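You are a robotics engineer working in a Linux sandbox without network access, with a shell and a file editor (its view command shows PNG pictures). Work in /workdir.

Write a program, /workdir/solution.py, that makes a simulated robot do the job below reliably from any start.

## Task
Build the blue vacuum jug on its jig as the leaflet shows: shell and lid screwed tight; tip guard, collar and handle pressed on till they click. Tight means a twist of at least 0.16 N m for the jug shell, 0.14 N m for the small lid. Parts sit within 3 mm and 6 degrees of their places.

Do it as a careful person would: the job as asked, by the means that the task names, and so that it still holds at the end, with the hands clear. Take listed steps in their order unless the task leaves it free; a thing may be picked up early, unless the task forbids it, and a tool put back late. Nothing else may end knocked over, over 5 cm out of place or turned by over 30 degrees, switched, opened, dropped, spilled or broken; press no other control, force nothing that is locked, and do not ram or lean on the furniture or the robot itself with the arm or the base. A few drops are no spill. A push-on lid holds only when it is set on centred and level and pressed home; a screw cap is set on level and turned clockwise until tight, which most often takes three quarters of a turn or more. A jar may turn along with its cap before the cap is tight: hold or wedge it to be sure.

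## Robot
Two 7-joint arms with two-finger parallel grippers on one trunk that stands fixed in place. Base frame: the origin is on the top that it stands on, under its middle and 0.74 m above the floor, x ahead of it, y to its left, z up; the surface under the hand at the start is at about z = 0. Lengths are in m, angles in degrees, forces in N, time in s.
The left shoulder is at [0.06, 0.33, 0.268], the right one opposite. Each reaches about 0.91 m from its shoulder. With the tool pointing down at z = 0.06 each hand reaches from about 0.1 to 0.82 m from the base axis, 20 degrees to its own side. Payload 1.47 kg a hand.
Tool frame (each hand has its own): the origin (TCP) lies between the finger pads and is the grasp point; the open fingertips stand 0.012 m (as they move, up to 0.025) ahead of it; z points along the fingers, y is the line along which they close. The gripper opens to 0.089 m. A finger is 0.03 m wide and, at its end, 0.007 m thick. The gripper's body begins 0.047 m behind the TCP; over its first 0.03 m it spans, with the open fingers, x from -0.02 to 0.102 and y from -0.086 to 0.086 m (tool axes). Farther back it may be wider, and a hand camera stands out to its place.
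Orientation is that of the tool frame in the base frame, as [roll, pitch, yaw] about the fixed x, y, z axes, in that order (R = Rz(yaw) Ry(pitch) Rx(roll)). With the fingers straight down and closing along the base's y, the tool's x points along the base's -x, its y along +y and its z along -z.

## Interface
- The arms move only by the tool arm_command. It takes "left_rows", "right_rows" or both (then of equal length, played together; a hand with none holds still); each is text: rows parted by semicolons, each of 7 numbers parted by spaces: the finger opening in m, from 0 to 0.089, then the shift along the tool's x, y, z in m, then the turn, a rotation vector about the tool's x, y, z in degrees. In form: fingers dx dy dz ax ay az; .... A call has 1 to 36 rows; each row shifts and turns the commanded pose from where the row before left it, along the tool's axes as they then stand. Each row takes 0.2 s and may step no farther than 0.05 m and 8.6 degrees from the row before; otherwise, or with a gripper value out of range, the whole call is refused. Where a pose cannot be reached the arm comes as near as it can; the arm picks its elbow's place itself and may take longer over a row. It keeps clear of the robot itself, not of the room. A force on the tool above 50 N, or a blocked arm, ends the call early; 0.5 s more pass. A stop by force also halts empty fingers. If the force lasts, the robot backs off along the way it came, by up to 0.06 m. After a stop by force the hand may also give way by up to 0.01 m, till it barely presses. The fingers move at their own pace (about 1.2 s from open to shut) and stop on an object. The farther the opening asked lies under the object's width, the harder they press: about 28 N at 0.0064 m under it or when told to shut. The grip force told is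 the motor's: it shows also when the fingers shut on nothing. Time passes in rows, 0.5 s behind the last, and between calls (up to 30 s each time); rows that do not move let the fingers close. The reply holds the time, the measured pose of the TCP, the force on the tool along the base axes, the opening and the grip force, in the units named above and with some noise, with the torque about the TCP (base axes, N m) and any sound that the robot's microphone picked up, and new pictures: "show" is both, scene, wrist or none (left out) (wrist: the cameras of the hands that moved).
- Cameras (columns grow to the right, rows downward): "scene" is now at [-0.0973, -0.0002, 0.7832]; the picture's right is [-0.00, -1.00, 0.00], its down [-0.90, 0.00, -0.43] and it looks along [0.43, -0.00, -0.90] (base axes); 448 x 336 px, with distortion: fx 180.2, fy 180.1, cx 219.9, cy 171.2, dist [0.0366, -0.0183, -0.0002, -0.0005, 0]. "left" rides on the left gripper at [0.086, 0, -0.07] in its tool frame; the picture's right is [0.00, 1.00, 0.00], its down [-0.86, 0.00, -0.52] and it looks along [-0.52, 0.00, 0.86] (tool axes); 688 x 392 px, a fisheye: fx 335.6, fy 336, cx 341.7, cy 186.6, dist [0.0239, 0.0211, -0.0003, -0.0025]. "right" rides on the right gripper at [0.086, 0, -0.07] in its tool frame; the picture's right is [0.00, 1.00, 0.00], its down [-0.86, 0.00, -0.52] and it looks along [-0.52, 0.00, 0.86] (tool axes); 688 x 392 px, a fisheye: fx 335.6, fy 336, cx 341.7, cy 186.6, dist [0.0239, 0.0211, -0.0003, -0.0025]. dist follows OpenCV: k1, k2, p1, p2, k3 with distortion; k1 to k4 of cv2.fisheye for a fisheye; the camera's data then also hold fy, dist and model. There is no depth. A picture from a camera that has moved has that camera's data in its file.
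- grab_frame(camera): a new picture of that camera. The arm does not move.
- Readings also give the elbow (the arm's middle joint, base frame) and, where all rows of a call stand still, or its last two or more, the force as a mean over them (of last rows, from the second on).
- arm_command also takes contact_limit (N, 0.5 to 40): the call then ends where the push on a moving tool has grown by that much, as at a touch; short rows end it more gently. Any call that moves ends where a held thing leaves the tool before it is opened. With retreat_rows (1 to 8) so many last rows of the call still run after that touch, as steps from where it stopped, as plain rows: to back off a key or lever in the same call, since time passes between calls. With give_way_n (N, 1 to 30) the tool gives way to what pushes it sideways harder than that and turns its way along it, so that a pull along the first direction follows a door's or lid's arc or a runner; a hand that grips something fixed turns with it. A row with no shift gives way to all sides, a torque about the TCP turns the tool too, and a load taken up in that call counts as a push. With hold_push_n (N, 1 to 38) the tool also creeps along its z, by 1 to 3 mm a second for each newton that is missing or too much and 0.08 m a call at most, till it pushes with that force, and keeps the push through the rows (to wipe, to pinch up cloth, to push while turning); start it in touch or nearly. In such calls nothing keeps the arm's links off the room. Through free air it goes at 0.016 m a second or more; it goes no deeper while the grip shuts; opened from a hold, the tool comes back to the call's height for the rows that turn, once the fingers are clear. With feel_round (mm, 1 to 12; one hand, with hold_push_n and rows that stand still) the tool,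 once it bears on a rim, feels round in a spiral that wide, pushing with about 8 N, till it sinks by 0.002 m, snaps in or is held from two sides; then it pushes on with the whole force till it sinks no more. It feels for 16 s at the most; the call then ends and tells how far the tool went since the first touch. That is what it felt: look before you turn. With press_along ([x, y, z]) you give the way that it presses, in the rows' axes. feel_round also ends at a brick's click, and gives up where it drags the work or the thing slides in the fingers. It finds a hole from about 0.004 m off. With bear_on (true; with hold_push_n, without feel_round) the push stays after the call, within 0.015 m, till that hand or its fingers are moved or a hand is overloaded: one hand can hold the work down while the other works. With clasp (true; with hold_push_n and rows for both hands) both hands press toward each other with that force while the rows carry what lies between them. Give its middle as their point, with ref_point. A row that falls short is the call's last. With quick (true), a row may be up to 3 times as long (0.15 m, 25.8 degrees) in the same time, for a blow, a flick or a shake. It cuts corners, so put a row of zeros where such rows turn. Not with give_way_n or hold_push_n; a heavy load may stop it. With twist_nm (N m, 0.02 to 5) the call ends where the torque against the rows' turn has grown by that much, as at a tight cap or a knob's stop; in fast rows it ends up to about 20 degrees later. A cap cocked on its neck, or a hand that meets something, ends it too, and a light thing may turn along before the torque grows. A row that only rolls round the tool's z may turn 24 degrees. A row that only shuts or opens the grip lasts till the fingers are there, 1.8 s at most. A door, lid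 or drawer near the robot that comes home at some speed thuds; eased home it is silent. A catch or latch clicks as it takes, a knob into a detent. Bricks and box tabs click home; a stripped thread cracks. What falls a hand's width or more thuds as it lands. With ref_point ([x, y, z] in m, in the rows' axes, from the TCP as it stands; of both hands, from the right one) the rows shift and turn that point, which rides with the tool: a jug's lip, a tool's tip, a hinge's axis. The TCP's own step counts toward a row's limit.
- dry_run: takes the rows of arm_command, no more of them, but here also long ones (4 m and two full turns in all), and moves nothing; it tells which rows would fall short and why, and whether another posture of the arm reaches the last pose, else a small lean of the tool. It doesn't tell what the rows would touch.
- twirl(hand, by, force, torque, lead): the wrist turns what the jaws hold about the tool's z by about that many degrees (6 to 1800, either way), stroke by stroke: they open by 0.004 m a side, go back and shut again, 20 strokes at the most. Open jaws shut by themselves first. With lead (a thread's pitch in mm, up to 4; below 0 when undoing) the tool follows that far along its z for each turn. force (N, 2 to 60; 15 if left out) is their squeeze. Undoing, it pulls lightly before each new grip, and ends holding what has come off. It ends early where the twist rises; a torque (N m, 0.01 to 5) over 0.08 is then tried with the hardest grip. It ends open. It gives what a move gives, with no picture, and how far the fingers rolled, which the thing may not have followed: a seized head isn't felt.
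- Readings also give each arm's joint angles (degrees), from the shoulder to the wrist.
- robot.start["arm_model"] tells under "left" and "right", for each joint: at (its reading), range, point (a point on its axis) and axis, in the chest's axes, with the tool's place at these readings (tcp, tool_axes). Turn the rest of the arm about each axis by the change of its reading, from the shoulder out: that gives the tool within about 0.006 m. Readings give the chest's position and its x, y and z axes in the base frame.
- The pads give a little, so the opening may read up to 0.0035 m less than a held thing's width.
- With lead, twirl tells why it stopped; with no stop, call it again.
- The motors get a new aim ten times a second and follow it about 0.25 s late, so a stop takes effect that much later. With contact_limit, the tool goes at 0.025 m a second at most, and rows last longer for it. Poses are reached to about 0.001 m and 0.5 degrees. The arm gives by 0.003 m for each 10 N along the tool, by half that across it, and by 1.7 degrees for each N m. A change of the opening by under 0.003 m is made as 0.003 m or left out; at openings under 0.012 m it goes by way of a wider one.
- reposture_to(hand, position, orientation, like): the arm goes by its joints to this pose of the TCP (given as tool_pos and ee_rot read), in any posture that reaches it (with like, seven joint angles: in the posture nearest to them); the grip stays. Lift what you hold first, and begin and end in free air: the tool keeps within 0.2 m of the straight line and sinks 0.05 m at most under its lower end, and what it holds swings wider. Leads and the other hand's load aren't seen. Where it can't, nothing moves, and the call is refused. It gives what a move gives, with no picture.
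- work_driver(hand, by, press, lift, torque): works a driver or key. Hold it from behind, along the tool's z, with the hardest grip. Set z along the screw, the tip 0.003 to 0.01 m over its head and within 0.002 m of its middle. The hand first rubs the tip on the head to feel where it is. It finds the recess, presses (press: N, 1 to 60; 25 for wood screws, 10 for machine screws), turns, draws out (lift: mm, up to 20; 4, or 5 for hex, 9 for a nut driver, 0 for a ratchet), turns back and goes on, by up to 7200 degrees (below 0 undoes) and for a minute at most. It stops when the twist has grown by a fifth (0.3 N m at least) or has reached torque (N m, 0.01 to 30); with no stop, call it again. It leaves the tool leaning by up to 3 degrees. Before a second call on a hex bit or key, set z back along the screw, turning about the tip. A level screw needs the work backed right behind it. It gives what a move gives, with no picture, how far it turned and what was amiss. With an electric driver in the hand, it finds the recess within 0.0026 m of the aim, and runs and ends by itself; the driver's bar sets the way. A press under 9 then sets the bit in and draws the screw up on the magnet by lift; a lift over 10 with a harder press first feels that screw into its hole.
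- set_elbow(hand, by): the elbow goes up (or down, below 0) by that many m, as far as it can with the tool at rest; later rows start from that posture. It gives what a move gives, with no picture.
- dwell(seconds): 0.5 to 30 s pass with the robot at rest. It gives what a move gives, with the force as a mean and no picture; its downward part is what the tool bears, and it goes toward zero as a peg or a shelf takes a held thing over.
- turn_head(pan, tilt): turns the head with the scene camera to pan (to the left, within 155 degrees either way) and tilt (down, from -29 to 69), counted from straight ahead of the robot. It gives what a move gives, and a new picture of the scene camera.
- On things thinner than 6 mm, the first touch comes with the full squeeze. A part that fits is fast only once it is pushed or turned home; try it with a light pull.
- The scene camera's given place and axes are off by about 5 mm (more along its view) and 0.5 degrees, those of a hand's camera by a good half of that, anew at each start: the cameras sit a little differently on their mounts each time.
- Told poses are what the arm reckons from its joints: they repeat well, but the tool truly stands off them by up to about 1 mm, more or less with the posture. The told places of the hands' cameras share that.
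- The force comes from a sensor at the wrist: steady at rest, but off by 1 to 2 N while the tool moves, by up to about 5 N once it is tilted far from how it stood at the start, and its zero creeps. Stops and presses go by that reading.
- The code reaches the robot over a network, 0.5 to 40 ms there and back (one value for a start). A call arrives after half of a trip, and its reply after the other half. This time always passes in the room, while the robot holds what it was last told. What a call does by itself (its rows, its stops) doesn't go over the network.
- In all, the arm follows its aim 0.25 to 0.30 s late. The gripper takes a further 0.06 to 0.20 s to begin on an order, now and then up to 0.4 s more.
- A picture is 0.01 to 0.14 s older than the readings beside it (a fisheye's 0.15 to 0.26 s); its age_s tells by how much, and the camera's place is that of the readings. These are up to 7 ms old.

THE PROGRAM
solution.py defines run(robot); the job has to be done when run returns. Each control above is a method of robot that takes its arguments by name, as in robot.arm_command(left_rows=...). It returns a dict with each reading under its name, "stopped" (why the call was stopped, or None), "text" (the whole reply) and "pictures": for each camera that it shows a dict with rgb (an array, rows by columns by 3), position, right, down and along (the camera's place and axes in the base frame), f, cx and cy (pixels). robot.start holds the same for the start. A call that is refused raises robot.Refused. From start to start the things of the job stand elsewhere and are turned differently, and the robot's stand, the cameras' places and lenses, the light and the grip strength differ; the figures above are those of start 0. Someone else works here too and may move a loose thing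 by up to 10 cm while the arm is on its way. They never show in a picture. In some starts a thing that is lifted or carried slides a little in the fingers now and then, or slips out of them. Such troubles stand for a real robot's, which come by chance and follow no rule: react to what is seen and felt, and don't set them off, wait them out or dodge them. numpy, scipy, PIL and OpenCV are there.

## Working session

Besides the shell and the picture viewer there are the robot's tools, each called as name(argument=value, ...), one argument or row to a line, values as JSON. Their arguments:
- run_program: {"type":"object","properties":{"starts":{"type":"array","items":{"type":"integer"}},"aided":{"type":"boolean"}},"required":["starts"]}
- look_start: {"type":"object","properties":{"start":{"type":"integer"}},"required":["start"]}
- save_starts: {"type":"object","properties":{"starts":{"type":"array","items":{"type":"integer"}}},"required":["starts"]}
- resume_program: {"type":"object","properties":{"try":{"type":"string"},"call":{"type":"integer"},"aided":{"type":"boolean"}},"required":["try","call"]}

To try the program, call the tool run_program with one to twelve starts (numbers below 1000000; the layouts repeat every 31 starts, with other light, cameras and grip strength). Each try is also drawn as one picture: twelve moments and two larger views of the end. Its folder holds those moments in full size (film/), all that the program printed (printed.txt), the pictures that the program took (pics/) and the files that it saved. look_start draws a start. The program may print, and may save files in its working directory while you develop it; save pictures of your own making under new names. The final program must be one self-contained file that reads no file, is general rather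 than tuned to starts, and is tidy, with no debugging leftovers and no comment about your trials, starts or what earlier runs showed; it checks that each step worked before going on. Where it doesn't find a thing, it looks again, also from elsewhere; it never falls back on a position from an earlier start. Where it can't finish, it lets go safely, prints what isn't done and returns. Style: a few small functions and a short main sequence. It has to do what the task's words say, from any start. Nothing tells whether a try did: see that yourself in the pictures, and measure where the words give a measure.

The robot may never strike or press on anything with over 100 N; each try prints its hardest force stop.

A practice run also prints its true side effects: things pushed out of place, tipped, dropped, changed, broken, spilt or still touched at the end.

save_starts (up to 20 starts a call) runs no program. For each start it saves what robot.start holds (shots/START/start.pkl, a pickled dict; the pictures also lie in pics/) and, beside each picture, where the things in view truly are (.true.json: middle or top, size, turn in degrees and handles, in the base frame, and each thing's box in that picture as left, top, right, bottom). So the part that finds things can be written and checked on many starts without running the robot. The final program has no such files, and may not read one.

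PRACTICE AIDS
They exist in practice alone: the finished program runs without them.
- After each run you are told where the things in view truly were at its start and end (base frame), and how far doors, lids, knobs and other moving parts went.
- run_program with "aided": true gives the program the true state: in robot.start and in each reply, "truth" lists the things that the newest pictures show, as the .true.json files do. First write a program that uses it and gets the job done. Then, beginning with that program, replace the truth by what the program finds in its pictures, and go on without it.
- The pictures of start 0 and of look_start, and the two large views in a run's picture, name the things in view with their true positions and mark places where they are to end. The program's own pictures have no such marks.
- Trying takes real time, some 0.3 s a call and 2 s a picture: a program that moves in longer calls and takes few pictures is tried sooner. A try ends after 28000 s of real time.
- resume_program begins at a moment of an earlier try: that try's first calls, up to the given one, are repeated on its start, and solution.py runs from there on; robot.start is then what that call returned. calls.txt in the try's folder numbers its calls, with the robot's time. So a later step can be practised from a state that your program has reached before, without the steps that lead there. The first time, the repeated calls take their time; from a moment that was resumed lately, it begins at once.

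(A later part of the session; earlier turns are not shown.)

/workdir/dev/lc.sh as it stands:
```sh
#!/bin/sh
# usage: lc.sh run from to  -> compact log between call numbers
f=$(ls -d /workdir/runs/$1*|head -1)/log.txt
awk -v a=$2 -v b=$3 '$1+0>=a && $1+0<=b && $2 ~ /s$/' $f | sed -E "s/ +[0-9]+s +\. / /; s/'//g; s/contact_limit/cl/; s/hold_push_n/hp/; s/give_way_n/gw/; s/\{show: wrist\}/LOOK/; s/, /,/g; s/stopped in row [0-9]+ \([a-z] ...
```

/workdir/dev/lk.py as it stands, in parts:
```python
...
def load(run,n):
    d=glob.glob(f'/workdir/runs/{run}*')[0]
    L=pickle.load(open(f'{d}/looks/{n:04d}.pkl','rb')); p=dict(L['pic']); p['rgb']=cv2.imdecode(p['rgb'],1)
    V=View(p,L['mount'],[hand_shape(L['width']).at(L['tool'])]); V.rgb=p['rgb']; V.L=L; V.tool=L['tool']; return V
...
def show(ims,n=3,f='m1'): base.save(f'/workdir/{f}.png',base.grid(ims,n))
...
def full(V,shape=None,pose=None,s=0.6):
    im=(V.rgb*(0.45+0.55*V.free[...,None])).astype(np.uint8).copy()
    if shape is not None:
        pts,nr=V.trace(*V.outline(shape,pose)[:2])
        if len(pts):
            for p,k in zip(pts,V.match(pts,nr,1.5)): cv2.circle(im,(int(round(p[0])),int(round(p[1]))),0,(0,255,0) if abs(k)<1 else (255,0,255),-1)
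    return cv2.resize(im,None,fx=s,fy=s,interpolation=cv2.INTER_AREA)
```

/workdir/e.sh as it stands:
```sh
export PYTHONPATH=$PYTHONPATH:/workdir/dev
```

```bash
cd /workdir && . ./e.sh && sh dev/lc.sh 068_start224 443 456 170; python - <<'E'
from lk import *
show([full(load('068_start224',n),s=0.9) for n in (451,455)],2)
E
```

```text
443 rep l 1 808.7 [0.3301,0.3601,0.3606] [180.0,-0.2,-0.1] q-6.2 F [0.3,0.8,0.4] M [-0.12,0.03,0.0] w 0.0883 0.1 
443 649s recover gasket [250.8 395.1 12.2] t176.8 y-173.7
443 657s PRINT moving the gasket to a free place
443 657s take gasket right lean 125 rest 75 37 cost 23.9 [ 53. 51. 30. 111. 19. -38. -39.]
444 arm r 2 818.1 [0.3299,-0.3597,0.3607] [-180.0,-0.1,0.0] q-6.2 F [-0.4,-0.2,-0.6] M [0.04,-0.06,0.01] w 0.0164 0.1 
445 rep r 1 819.3 [0.4559,-0.2337,0.3286] [179.4,-11.2,22.9] q-13.3 F [-0.4,0.2,-0.6] M [-0.02,-0.08,0.0] w 0.0164 0.2 
446 rep r 1 821.3 [0.5087,-0.0589,0.2834] [179.3,-23.0,43.2] q-19.7 F [-0.2,0.0,-0.8] M [0.02,-0.07,-0.01] w 0.0164 0.1 
447 rep r 1 822.5 [0.4775,0.1202,0.2301] [178.7,-35.1,60.5] q-26.2 F [-0.2,0.1,-1.1] M [0.08,-0.07,0.01] w 0.0164 0.1 
448 rep r 1 823.7 [0.3821,0.2583,0.1738] [177.4,-46.8,72.5] q-26.9 F [-0.9,0.0,-1.1] M [0.13,-0.12,-0.07] w 0.0164 0.2 
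449 rep r 1 825.6 [0.2544,0.3318,0.114] [174.6,-55.7,80.5] q-36.4 F [-0.6,-0.2,-0.3] M [0.05,-0.07,-0.06] w 0.0164 0.1 
450 rep r 1 826.5 [0.2538,0.3318,0.0642] [174.9,-56.0,80.3] q-39.4 F [-0.6,-0.4,-0.6] M [0.1,-0.08,-0.07] w 0.0164 0.0 
451 arm r 1 LOOK 827.2 [0.254,0.3316,0.0642] [174.9,-55.9,80.4] q-39.4 F [-0.6,-0.1,-0.4] M [0.06,-0.08,-0.06] w 0.0164 0.0 
451 672s close_look gasket [0.39,0.73] [250.8 393.7 12.2] t176.8 y-164.1 | err [ 0.1 -1.2 0.7] truth t180 y24.0
452 arm r 2 828.5 [0.2649,0.3355,0.0615] [174.6,-55.9,90.1] q-39.6 F [-0.5,-0.1,-0.5] M [0.06,-0.06,-0.06] w 0.0164 0.1 
453 arm r 6 {cl: 8} 831.2 [0.2697,0.3782,0.0315] [174.7,-55.9,90.1] q-40.5 F [-0.5,-0.2,-0.6] M [0.1,-0.06,-0.06] w 0.0164 0.1 
454 arm r 1 832.0 [0.2692,0.3813,0.0303] [174.7,-55.9,90.1] q-40.6 F [-0.5,-0.8,-0.3] M [0.1,-0.05,-0.05] w 0.0164 0.0 
455 arm r 1 LOOK 832.7 [0.2703,0.3815,0.0301] [174.7,-55.9,90.1] q-40.6 F [-0.5,-0.5,-0.5] M [0.1,-0.06,-0.05] w 0.0164 0.1 
455 678s close_look gasket [0.64,0.63] [250.9 394.1 12.2] t176.8 y-164.1 | err [ 0.2 -0.9 0.7] truth t180 y24.0
456 arm r 1 833.5 [0.2702,0.3815,0.0301] [174.7,-55.9,90.1] q-40.6 F [-0.5,-0.5,-0.4] M [0.1,-0.06,-0.06] w 0.0164 0.0 
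```

View /workdir/m1.png

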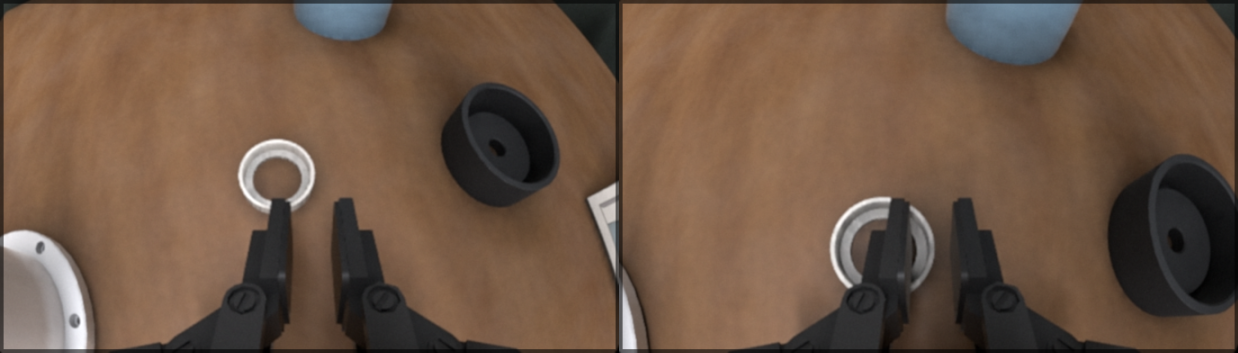

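```bash
cd /workdir; . ./e.sh; cat e.sh; wc -l src/*.py
```

```text
export PYTHONPATH=$PYTHONPATH:/workdir/dev
  213 src/1_geometry.py
  137 src/2_parts.py
  363 src/3_vision.py
  372 src/4_arms.py
  207 src/5_cell.py
  390 src/6_steps.py
  296 src/7_work.py
 1978 total
```

```bash
cd /workdir; cat src/1_geometry.py src/2_parts.py
```

```text
import contextlib
import itertools
import math
import warnings
from dataclasses import dataclass, field, replace
from functools import cached_property

import cv2
import numpy as np
from scipy.interpolate import PchipInterpolator
from scipy.sparse.csgraph import dijkstra
from scipy.spatial.transform import Rotation

warnings.filterwarnings("ignore", "Gimbal lock")

MM = 0.001
UP = np.array([0.0, 0.0, 1.0])
OPEN = 0.089
BENCH = np.array([(-0.04, 0.68), (-0.72, 0.84)])


class Trouble(Exception):
    """A step did not work out; the message says what was seen or felt."""


# ---------------------------------------------------------------- geometry

def turn(axis, degrees):
    return Rotation.from_euler(axis, degrees, degrees=True).as_matrix()


def tool_down(yaw, lean=0.0):
    """Fingers down, camera toward `yaw`; with `lean` the fingers point away from the camera's side."""
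    return turn("z", yaw) @ turn("y", lean) @ np.diag([1.0, -1.0, -1.0])


def heading(vector):
    return math.degrees(math.atan2(vector[1], vector[0]))


def wrap(degrees):
    return (degrees + 180.0) % 360.0 - 180.0


def norm(vectors):
    vectors = np.asarray(vectors, float)
    return np.sqrt(np.einsum("...i,...i", vectors, vectors))


@dataclass
class Pose:
    p: np.ndarray = (0, 0, 0)
    R: np.ndarray = field(default_factory=lambda: np.eye(3))

    def __post_init__(self):
        self.p = np.array(self.p, float)

    def __matmul__(self, other):
        return Pose(self.p + self.R @ other.p, self.R @ other.R)

    def inverse(self):
        return Pose(-self.R.T @ self.p, self.R.T)

    def apply(self, points):
        return np.asarray(points) @ self.R.T + self.p

    def shifted(self, by):
        return Pose(self.p + by, self.R)

    def backed(self, by):
        return self.shifted(-by * self.R[:, 2])

    def spun(self, degrees, about):
        """Turned about the vertical through the point `about`."""
        spin = turn("z", degrees)
        return Pose(about + spin @ (self.p - about), spin @ self.R)

    @property
    def yaw(self):
        return heading(self.R[:, 0])

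    @property
    def angle(self):
        return math.degrees(Rotation.from_matrix(self.R).magnitude())

    @property
    def tilt(self):
        return math.degrees(math.acos(np.clip(self.R[2, 2], -1, 1)))


def cylinder(pose, radius, low, high):
    """Distance function of a cylinder along the z axis of `pose`."""
    def distance(points):
        local = (points - pose.p) @ pose.R
        side = np.hypot(local[..., 0], local[..., 1]) - radius
        end = np.maximum(low - local[..., 2], local[..., 2] - high)
        return np.where((side > 0) & (end > 0), np.hypot(side, end), np.maximum(side, end))
    return distance


def polyhedron(pose, faces):
    """Distance function of the solid behind faces given as (normal x, y, z, offset)."""
    faces = np.array(faces, float)
    return lambda points: ((points - pose.p) @ pose.R @ faces[:, :3].T - faces[:, 3]).max(-1)


def nudged(pose, by):
    """The pose shifted (m) and turned (degrees) about its own origin, along and about the outer axes."""
    return Pose(pose.p + by[:3], Rotation.from_rotvec(by[3:], degrees=True).as_matrix() @ pose.R)


def circle(radius, height, count):
    angles = np.arange(count) * 2 * math.pi / count
    return np.column_stack([radius * np.cos(angles), radius * np.sin(angles), np.full(count, height)])


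def globe(count):
    """Directions spread evenly over the sphere."""
    heights, angles = np.linspace(-1, 1, 2 * count + 1)[1::2], 2.4 * np.arange(count)
    return np.column_stack([np.sqrt(1 - heights ** 2) * trig(angles) for trig in (np.cos, np.sin)] + [heights])


class Shape:
    """A body turned from a section of (radius, height) corners, with blocks added, and the edges that it shows:
    round rims (radius, height) and lines through points, or the `flank` lines from along its y. All are in mm."""

    CELL, MARGIN, SIDES = 0.25 * MM, 0.09, globe(200)

    def __init__(self, section=(), rims=(), blocks=(), lines=(), flank=()):
        self.section = np.array(section, float).reshape(-1, 2) * MM
        self.blocks = np.array(blocks, float).reshape(-1, 3, 2) * MM
        self.marks, self.flank = self.dotted(lines), self.dotted(flank)
        self.marks += [(p * MM, np.cross(UP, p) / r) for r, z in rims for p in circle(r, z, int(12 + 2 * r))]
        self.hulls = [np.array(list(itertools.product(*block))) for block in self.blocks]
        self.hulls += [np.array([p for p, _ in self.marks])] if self.marks else []
        self.radius = max([*self.section[:, 0], *norm(np.vstack(self.hulls)[:, :2])])
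        self.height = np.vstack(self.hulls)[:, 2].max()
        self.middle = self.height / 2 * UP
        if len(self.section):
            self.hulls.append(np.vstack([circle(r, z, 24) for r, z in self.section]))
            cells = np.round((self.section + [0, self.MARGIN]) / self.CELL).astype(np.int32)
            solid = cv2.fillPoly(np.zeros((cells.max(0) + int(self.MARGIN / self.CELL))[::-1], np.uint8), [cells], 1)
            outer, inner = (cv2.distanceTransform(m, cv2.DIST_L2, cv2.DIST_MASK_PRECISE) for m in (1 - solid, solid))
            self.table = (outer - inner) * self.CELL

    @staticmethod
    def steps(a, b):
        count = int(np.clip(norm(b - a) / 0.0025, 1, 30))
        return (np.arange(count) + 0.5) / count

    def dotted(self, lines):
        strokes = [(np.array(a) * MM, np.array(b) * MM) for line in lines for a, b in zip(line, line[1:])]
        return [(a + t * (b - a), (b - a) / norm(b - a)) for a, b in strokes for t in self.steps(a, b)]

    def distance(self, points):
        """Signed distance of points given in the body's own frame."""
        least = np.full(points.shape[:-1], np.inf)
        if len(self.section):
            cell = np.stack([points[..., 2] + self.MARGIN, norm(points[..., :2])], -1) / self.CELL
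            inside = np.clip(cell + 0.5, 0, np.array(self.table.shape) - 1).astype(int)
            least = self.table[inside[..., 0], inside[..., 1]] + np.maximum(0, norm(cell - inside) - 1) * self.CELL
        for block in self.blocks:
            beyond = np.maximum(block[:, 0] - points, points - block[:, 1])
            least = np.minimum(least, norm(np.maximum(beyond, 0)) + np.minimum(beyond.max(-1), 0))
        return least

    def at(self, pose):
        return lambda points: self.distance((points - pose.p) @ pose.R)

    def edges(self, eye):
        """Points and directions of the edges and of the outline as seen from `eye` (own frame)."""
        found = list(self.flank if self.flank and abs(eye[1]) > 0.5 * norm(eye - self.middle) else self.marks)
        for (r, z), side in zip(self.section, np.roll(self.section, -1, 0) - self.section):
            for t in self.steps(0, side) if side[1] > 0.3 * norm(side) and r > 0 else []:
                radius, height = r + t * side[0], z + t * side[1]
                cosine = (radius + side[0] / side[1] * (eye[2] - height)) / max(norm(eye[:2]), 1e-6)
                for sign in (-1, 1) if abs(cosine) < 1 else ():
                    angle = math.atan2(eye[1], eye[0]) + sign * math.acos(cosine)
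                    out = np.array([math.cos(angle), math.sin(angle), 0])
                    found.append((radius * out + height * UP, (side[0] * out + side[1] * UP) / norm(side)))
        return np.array(found).transpose(1, 0, 2)

    @cached_property
    def aspects(self):
        """For each of the SIDES, some of the edge points seen from it (about the middle) with their directions,
        and how many such points there are in all."""
        picks, counts = [], []
        for side in self.SIDES:
            eye = self.middle + 0.25 * side
            points, directions = self.edges(eye)
            shown = np.flatnonzero(~hidden(points, eye, [self.distance]))
            pick = shown[np.linspace(0, len(shown) - 1, 48).astype(int)]
            picks.append([points[pick] - self.middle, directions[pick]])
            counts.append(len(shown))
        return np.float32(picks), np.array(counts)

    def depth(self, turns):
        """How far the body reaches down from its middle, for each of the orientations."""
        return -(turns[..., 2, :] @ (np.vstack(self.hulls) - self.middle).T).min(-1)


def hidden(points, eye, solids):
    """Which points have one of the solids between them and the eye."""
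    blocked, lengths = np.zeros(len(points), bool), norm(eye - points)
    for solid in solids:
        rays, along = np.arange(len(points)), np.full(len(points), 1.2 * MM)
        while len(rays):
            gaps = solid(points[rays] + (eye - points[rays]) * (along / lengths[rays])[:, None])
            blocked[rays[gaps < -0.5 * MM]] = True
            along = along + np.maximum(gaps, 0.3 * MM + 0.02 * along)
            going = ~blocked[rays] & (along < lengths[rays] - 0.02)
            rays, along = rays[going], along[going]
    return blocked


# ---------------------------------------------------------------- the things on the bench

def smooth(*corners):
    """A rounded run of a section through the given (radius, height) corners."""
    radii, heights = np.array(corners, float).T
    steps = np.linspace(heights[0], heights[-1], int((heights[-1] - heights[0]) / 2))
    return list(zip(PchipInterpolator(heights, radii)(steps), steps))


def tube(inner, outer, height):
    section = [(inner, 0), (outer, 0), (outer, height), (inner, height)]
    return Shape(section, rims=section[1:])


def oblong(x0, x1, half, z):
    return [(x1, -half, z), (x0, -half, z), (x0, half, z), (x1, half, z), (x1, -half, z)]


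def bend(radius, y):
    """A line along the handle, from its upper end round its corner to its lower end."""
    corner = [(x - 7, y, z + 94) for x, z, _ in circle(radius, 0, 24)[6:13]]
    return [(27.2, y, 94 + radius), *corner, (-7 - radius, y, 15.3)]


def lying(height, tilt):
    return Pose([0, 0, height * MM], turn("y", tilt))


@dataclass(eq=False)
class Thing:
    """What a thing looks like. A tint is the log colour from above less the bench's, as brightness, blue and green;
    `sheen` widens it. `tumbled` lists other ways to rest than upright, each with its tint. `plain` is the least share
    of its edges that a picture of it shows, and `likely` the likeness that ends a hunt for it."""
    name: str
    shape: Shape
    tint: tuple
    sheen: float = 1.0
    tumbled: tuple = ()
    headings: range = range(1)
    plain: float = 0.55
    likely: float = 0.34
    reversible: bool = False

    @property
    def span(self):
        """How high it may stand, any way up."""
        return max(self.shape.height, min(2 * self.shape.radius, 0.09))

    def middle(self, pose):
        return pose.apply(self.shape.middle)

    def least(self, pose):
        return self.plain * (0.73 if pose.tilt > 45 else 1)

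    def settled(self, pose):
        """The plainest pose that looks like the given one: level and on the bench where it nearly is."""
        middle = self.middle(pose)
        if len(self.headings) == 1:
            axis = pose.R[:, 2] * (-1 if self.reversible and pose.tilt > 90 else 1)
            pose = Pose(R=turn("z", heading(axis)) @ turn("y", math.degrees(math.acos(axis[2]))))
        R = turn("z", pose.yaw) if pose.tilt < 3 else pose.R
        if middle[2] < self.shape.depth(R) + 2.5 * MM:
            middle[2] = self.shape.depth(R)
        return Pose(middle - R @ self.shape.middle, R)

    def solid(self, pose):
        if self is LEAFLET:
            return polyhedron(pose, [(-0.866, 0, 0.5, 0.004), (1, 0, 0, 0.2), (0, 1, 0, 0.217), (0, -1, 0, 0.217),
                                     (0, 0, 1, 0.27)])
        return self.shape.at(pose)


ANY_WAY, NEARLY = range(0, 360, 5), range(-9, 10, 3)
LEAFLET = Thing("leaflet", Shape(
    lines=[[(153, -210, 265), (0, -210, 0), (0, 210, 0), (153, 210, 265)]]), (0.3, 0.2, 0.03), sheen=2,
    headings=range(-12, 13, 4))
JIG = Thing("jig", Shape(
    blocks=[[(-60, 60), (-60, 60), (0, 12)], [(-12, 12), (-82, 82), (0, 3)]],
    lines=[oblong(-60, 60, 60, 12)] + [[(y, x, z) for x, y, z in oblong(s * 82.3, s * 62, 12, 3)[:4]]
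                                       for s in (-1, 1)]),
    (0.62, 0.39, 0.02), headings=range(-40, 41, 5))
CUP = Thing("cup", Shape(
    [(7, 0), (40.7, 0), (40.7, 33), (36.5, 33), (36.5, 12), (7, 12)],
    rims=[(40.7, 0), (40.7, 33), (36.5, 33)]), (-0.57, 0.44, 0), sheen=2, plain=0.5)
STAND = Thing("handle stand", Shape(
    blocks=[[(-37, 37), (-20, 20), (0, 4)], [(9.5, 23.4), (-7.8, 7.8), (0, 103)]],
    lines=[oblong(-36.8, 36.8, 20, 4)] + [[(x, y, 10), (x, y, 103)] for x in (9.5, 23.4) for y in (-7.8, 7.8)]),
    (-0.38, 0.36, -0.01), sheen=1.5, headings=ANY_WAY)
CAP = Thing("base cap", Shape(
    [(0, 0), (18, 0), (18, 7), (38, 7), (38, 0), (44, 0), (44, 12), (39.5, 12), (39.5, 20), (37.2, 20), (37.2, 10),
     (0, 10)], rims=[(44, 12), (39.5, 20.1), (37.2, 20.1), (37.2, 10.3), (42, 0), (38, 0), (18, 0), (13, 0)]),
    (0.29, 0.47, -0.05))
GUARD = Thing("tip guard", tube(4.8, 7.45, 11.1), (-0.36, -0.39, -0.28), sheen=3, plain=0.3, reversible=True)
CUSHION = Thing("cushion", tube(7.9, 18.1, 11.7), (-0.49, 0.35, -0.01), reversible=True)
LINER = Thing("liner", Shape(
    [(0, 0), (3.5, 0), (3.5, 8), *smooth((24, 8), (29, 14), (34, 23), (34.8, 30), (34.8, 68), (31.8, 86), (26.2, 100),
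                                         (19.2, 111)), (19.2, 135.8), (15.3, 135.8), (15.3, 100), (0, 100)],
    rims=[(19.2, 135.8), (15.3, 135.8)]),
    (-0.45, 0.54, -0.11), sheen=1.5, likely=0.18,
    tumbled=((lying(35.5, 92), (0.12, 0.41, -0.04)), (lying(26.5, 75.2), (0.12, 0.41, -0.04))))
GASKET = Thing("gasket", Shape(
    [(19.2, 0), (22.2, 0), (22.2, 11), (14.6, 11), (14.6, 8.5), (19.2, 8.5)],
    rims=[(19.2, 0), (22.2, 0), (22.2, 11), (14.6, 11)]), (0.07, 0.22, 0))
SHELL = Thing("shell", Shape(
    [(42, 0), *smooth((44, 0), (44.2, 30), (43.4, 60), (41.2, 85), (36.8, 104), (30.3, 120.7)),
     (25.2, 120.7), (25.2, 136.4), (22.5, 136.4), (22.5, 117), (33, 104), (40, 60)],
    rims=[(44, 0), (41.8, 0), (30.3, 120.7), (25.2, 136.4), (22.5, 136.4)]),
    (-0.31, 0.77, 0.02), sheen=2, likely=0.2, tumbled=((lying(47.7, 93.6), (0.52, 0.69, 0.04)),))
RING = Thing("trim ring", Shape(
    [(26.3, 0), (31, 0), (31, 4.3), (26.3, 4.3)], rims=[(26.3, 4.3), (31, 4.3)]),
    (0.14, 0.07, -0.01), reversible=True)
COLLAR = Thing("collar", Shape(
    [(26, 0), (30.6, 0), (29.7, 8), (29.7, 35), (22.5, 35), (22.5, 14), (15.5, 14), (15.5, 11), (26, 11)],
    rims=[(30.6, 0.2), (29.7, 35), (22.5, 35), (26, 0)],
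    blocks=[[(-44, -28), (-7.8, 7.8), (12, 25)], [(20, 38), (-7, 7), (27, 36)]],
    lines=[[(25.4, -15.5, 35), (43.9, 0, 35.6), (25.4, 15.5, 35)], oblong(-44, -30, 7.9, 25.1)[:4],
           oblong(-40.7, -32.5, 4.1, 25.1)]), (-0.14, 0.38, -0.05), headings=ANY_WAY)
HANDLE = Thing("handle", Shape(
    blocks=[[(-16, 27), (-6.5, 6.5), (105.5, 114)], [(-26, -19), (-6.5, 6.5), (15, 106)],
            [(16, 23.5), (-4, 4), (94, 104)]],
    lines=[[(27.3, y, 110.8), (-7.8, y, 110.8), (-19.5, y, 105.9), (-24.4, y, 94.2), (-24.4, y, 16)]
           for y in (-7.45, 7.45)] + [[(x, -6, z), (x, 6, z)] for x, z in ((27.3, 114.1), (-26.3, 16))],
    flank=[bend(19.9, y) + bend(12.1, y)[::-1] + bend(19.9, y)[:1] for y in (-6.6, 6.6)]
    + [[(16, y, 105), (16, y, 95), (24, y, 95), (24, y, 105)] for y in (-4, 4)]),
    (-0.38, 0.36, -0.01), headings=ANY_WAY, likely=0.27)
STRAINER = Thing("strainer", Shape(
    [(0, 0), (13, 0), (14, 40), (21.2, 40), (21.2, 42), (12.5, 42), (12, 2), (0, 2)],
    rims=[(13, 0), (21.2, 42), (12.5, 42)]), (-0.3, -0.4, 0.17), sheen=4)
LID = Thing("lid", Shape(
    [(0, 0), (21, 0), (21, 13), (30.1, 13), (30.1, 25), (0, 25)], rims=[(30.1, 14.5), (30.1, 25.1), (20, 0)],
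    blocks=[[(-44, 3), (-7, 7), (25, 27)], [(-44, -30), (-7, 7), (27, 31)]],
    lines=[[(-40, -7, 31.3), (3.7, -7, 27), (3.7, 7, 27), (-40, 7, 31.3)], [(-44.3, -3, 31.3), (-44.3, 3, 31.3)]]),
    (0.67, 0.57, 0.02), headings=ANY_WAY)
ON_STAND = Pose([-3.8 * MM, 0, 0])
HOLDERS = {LINER: (CUP, Pose(4.5 * MM * UP)), HANDLE: (STAND, ON_STAND)}
```

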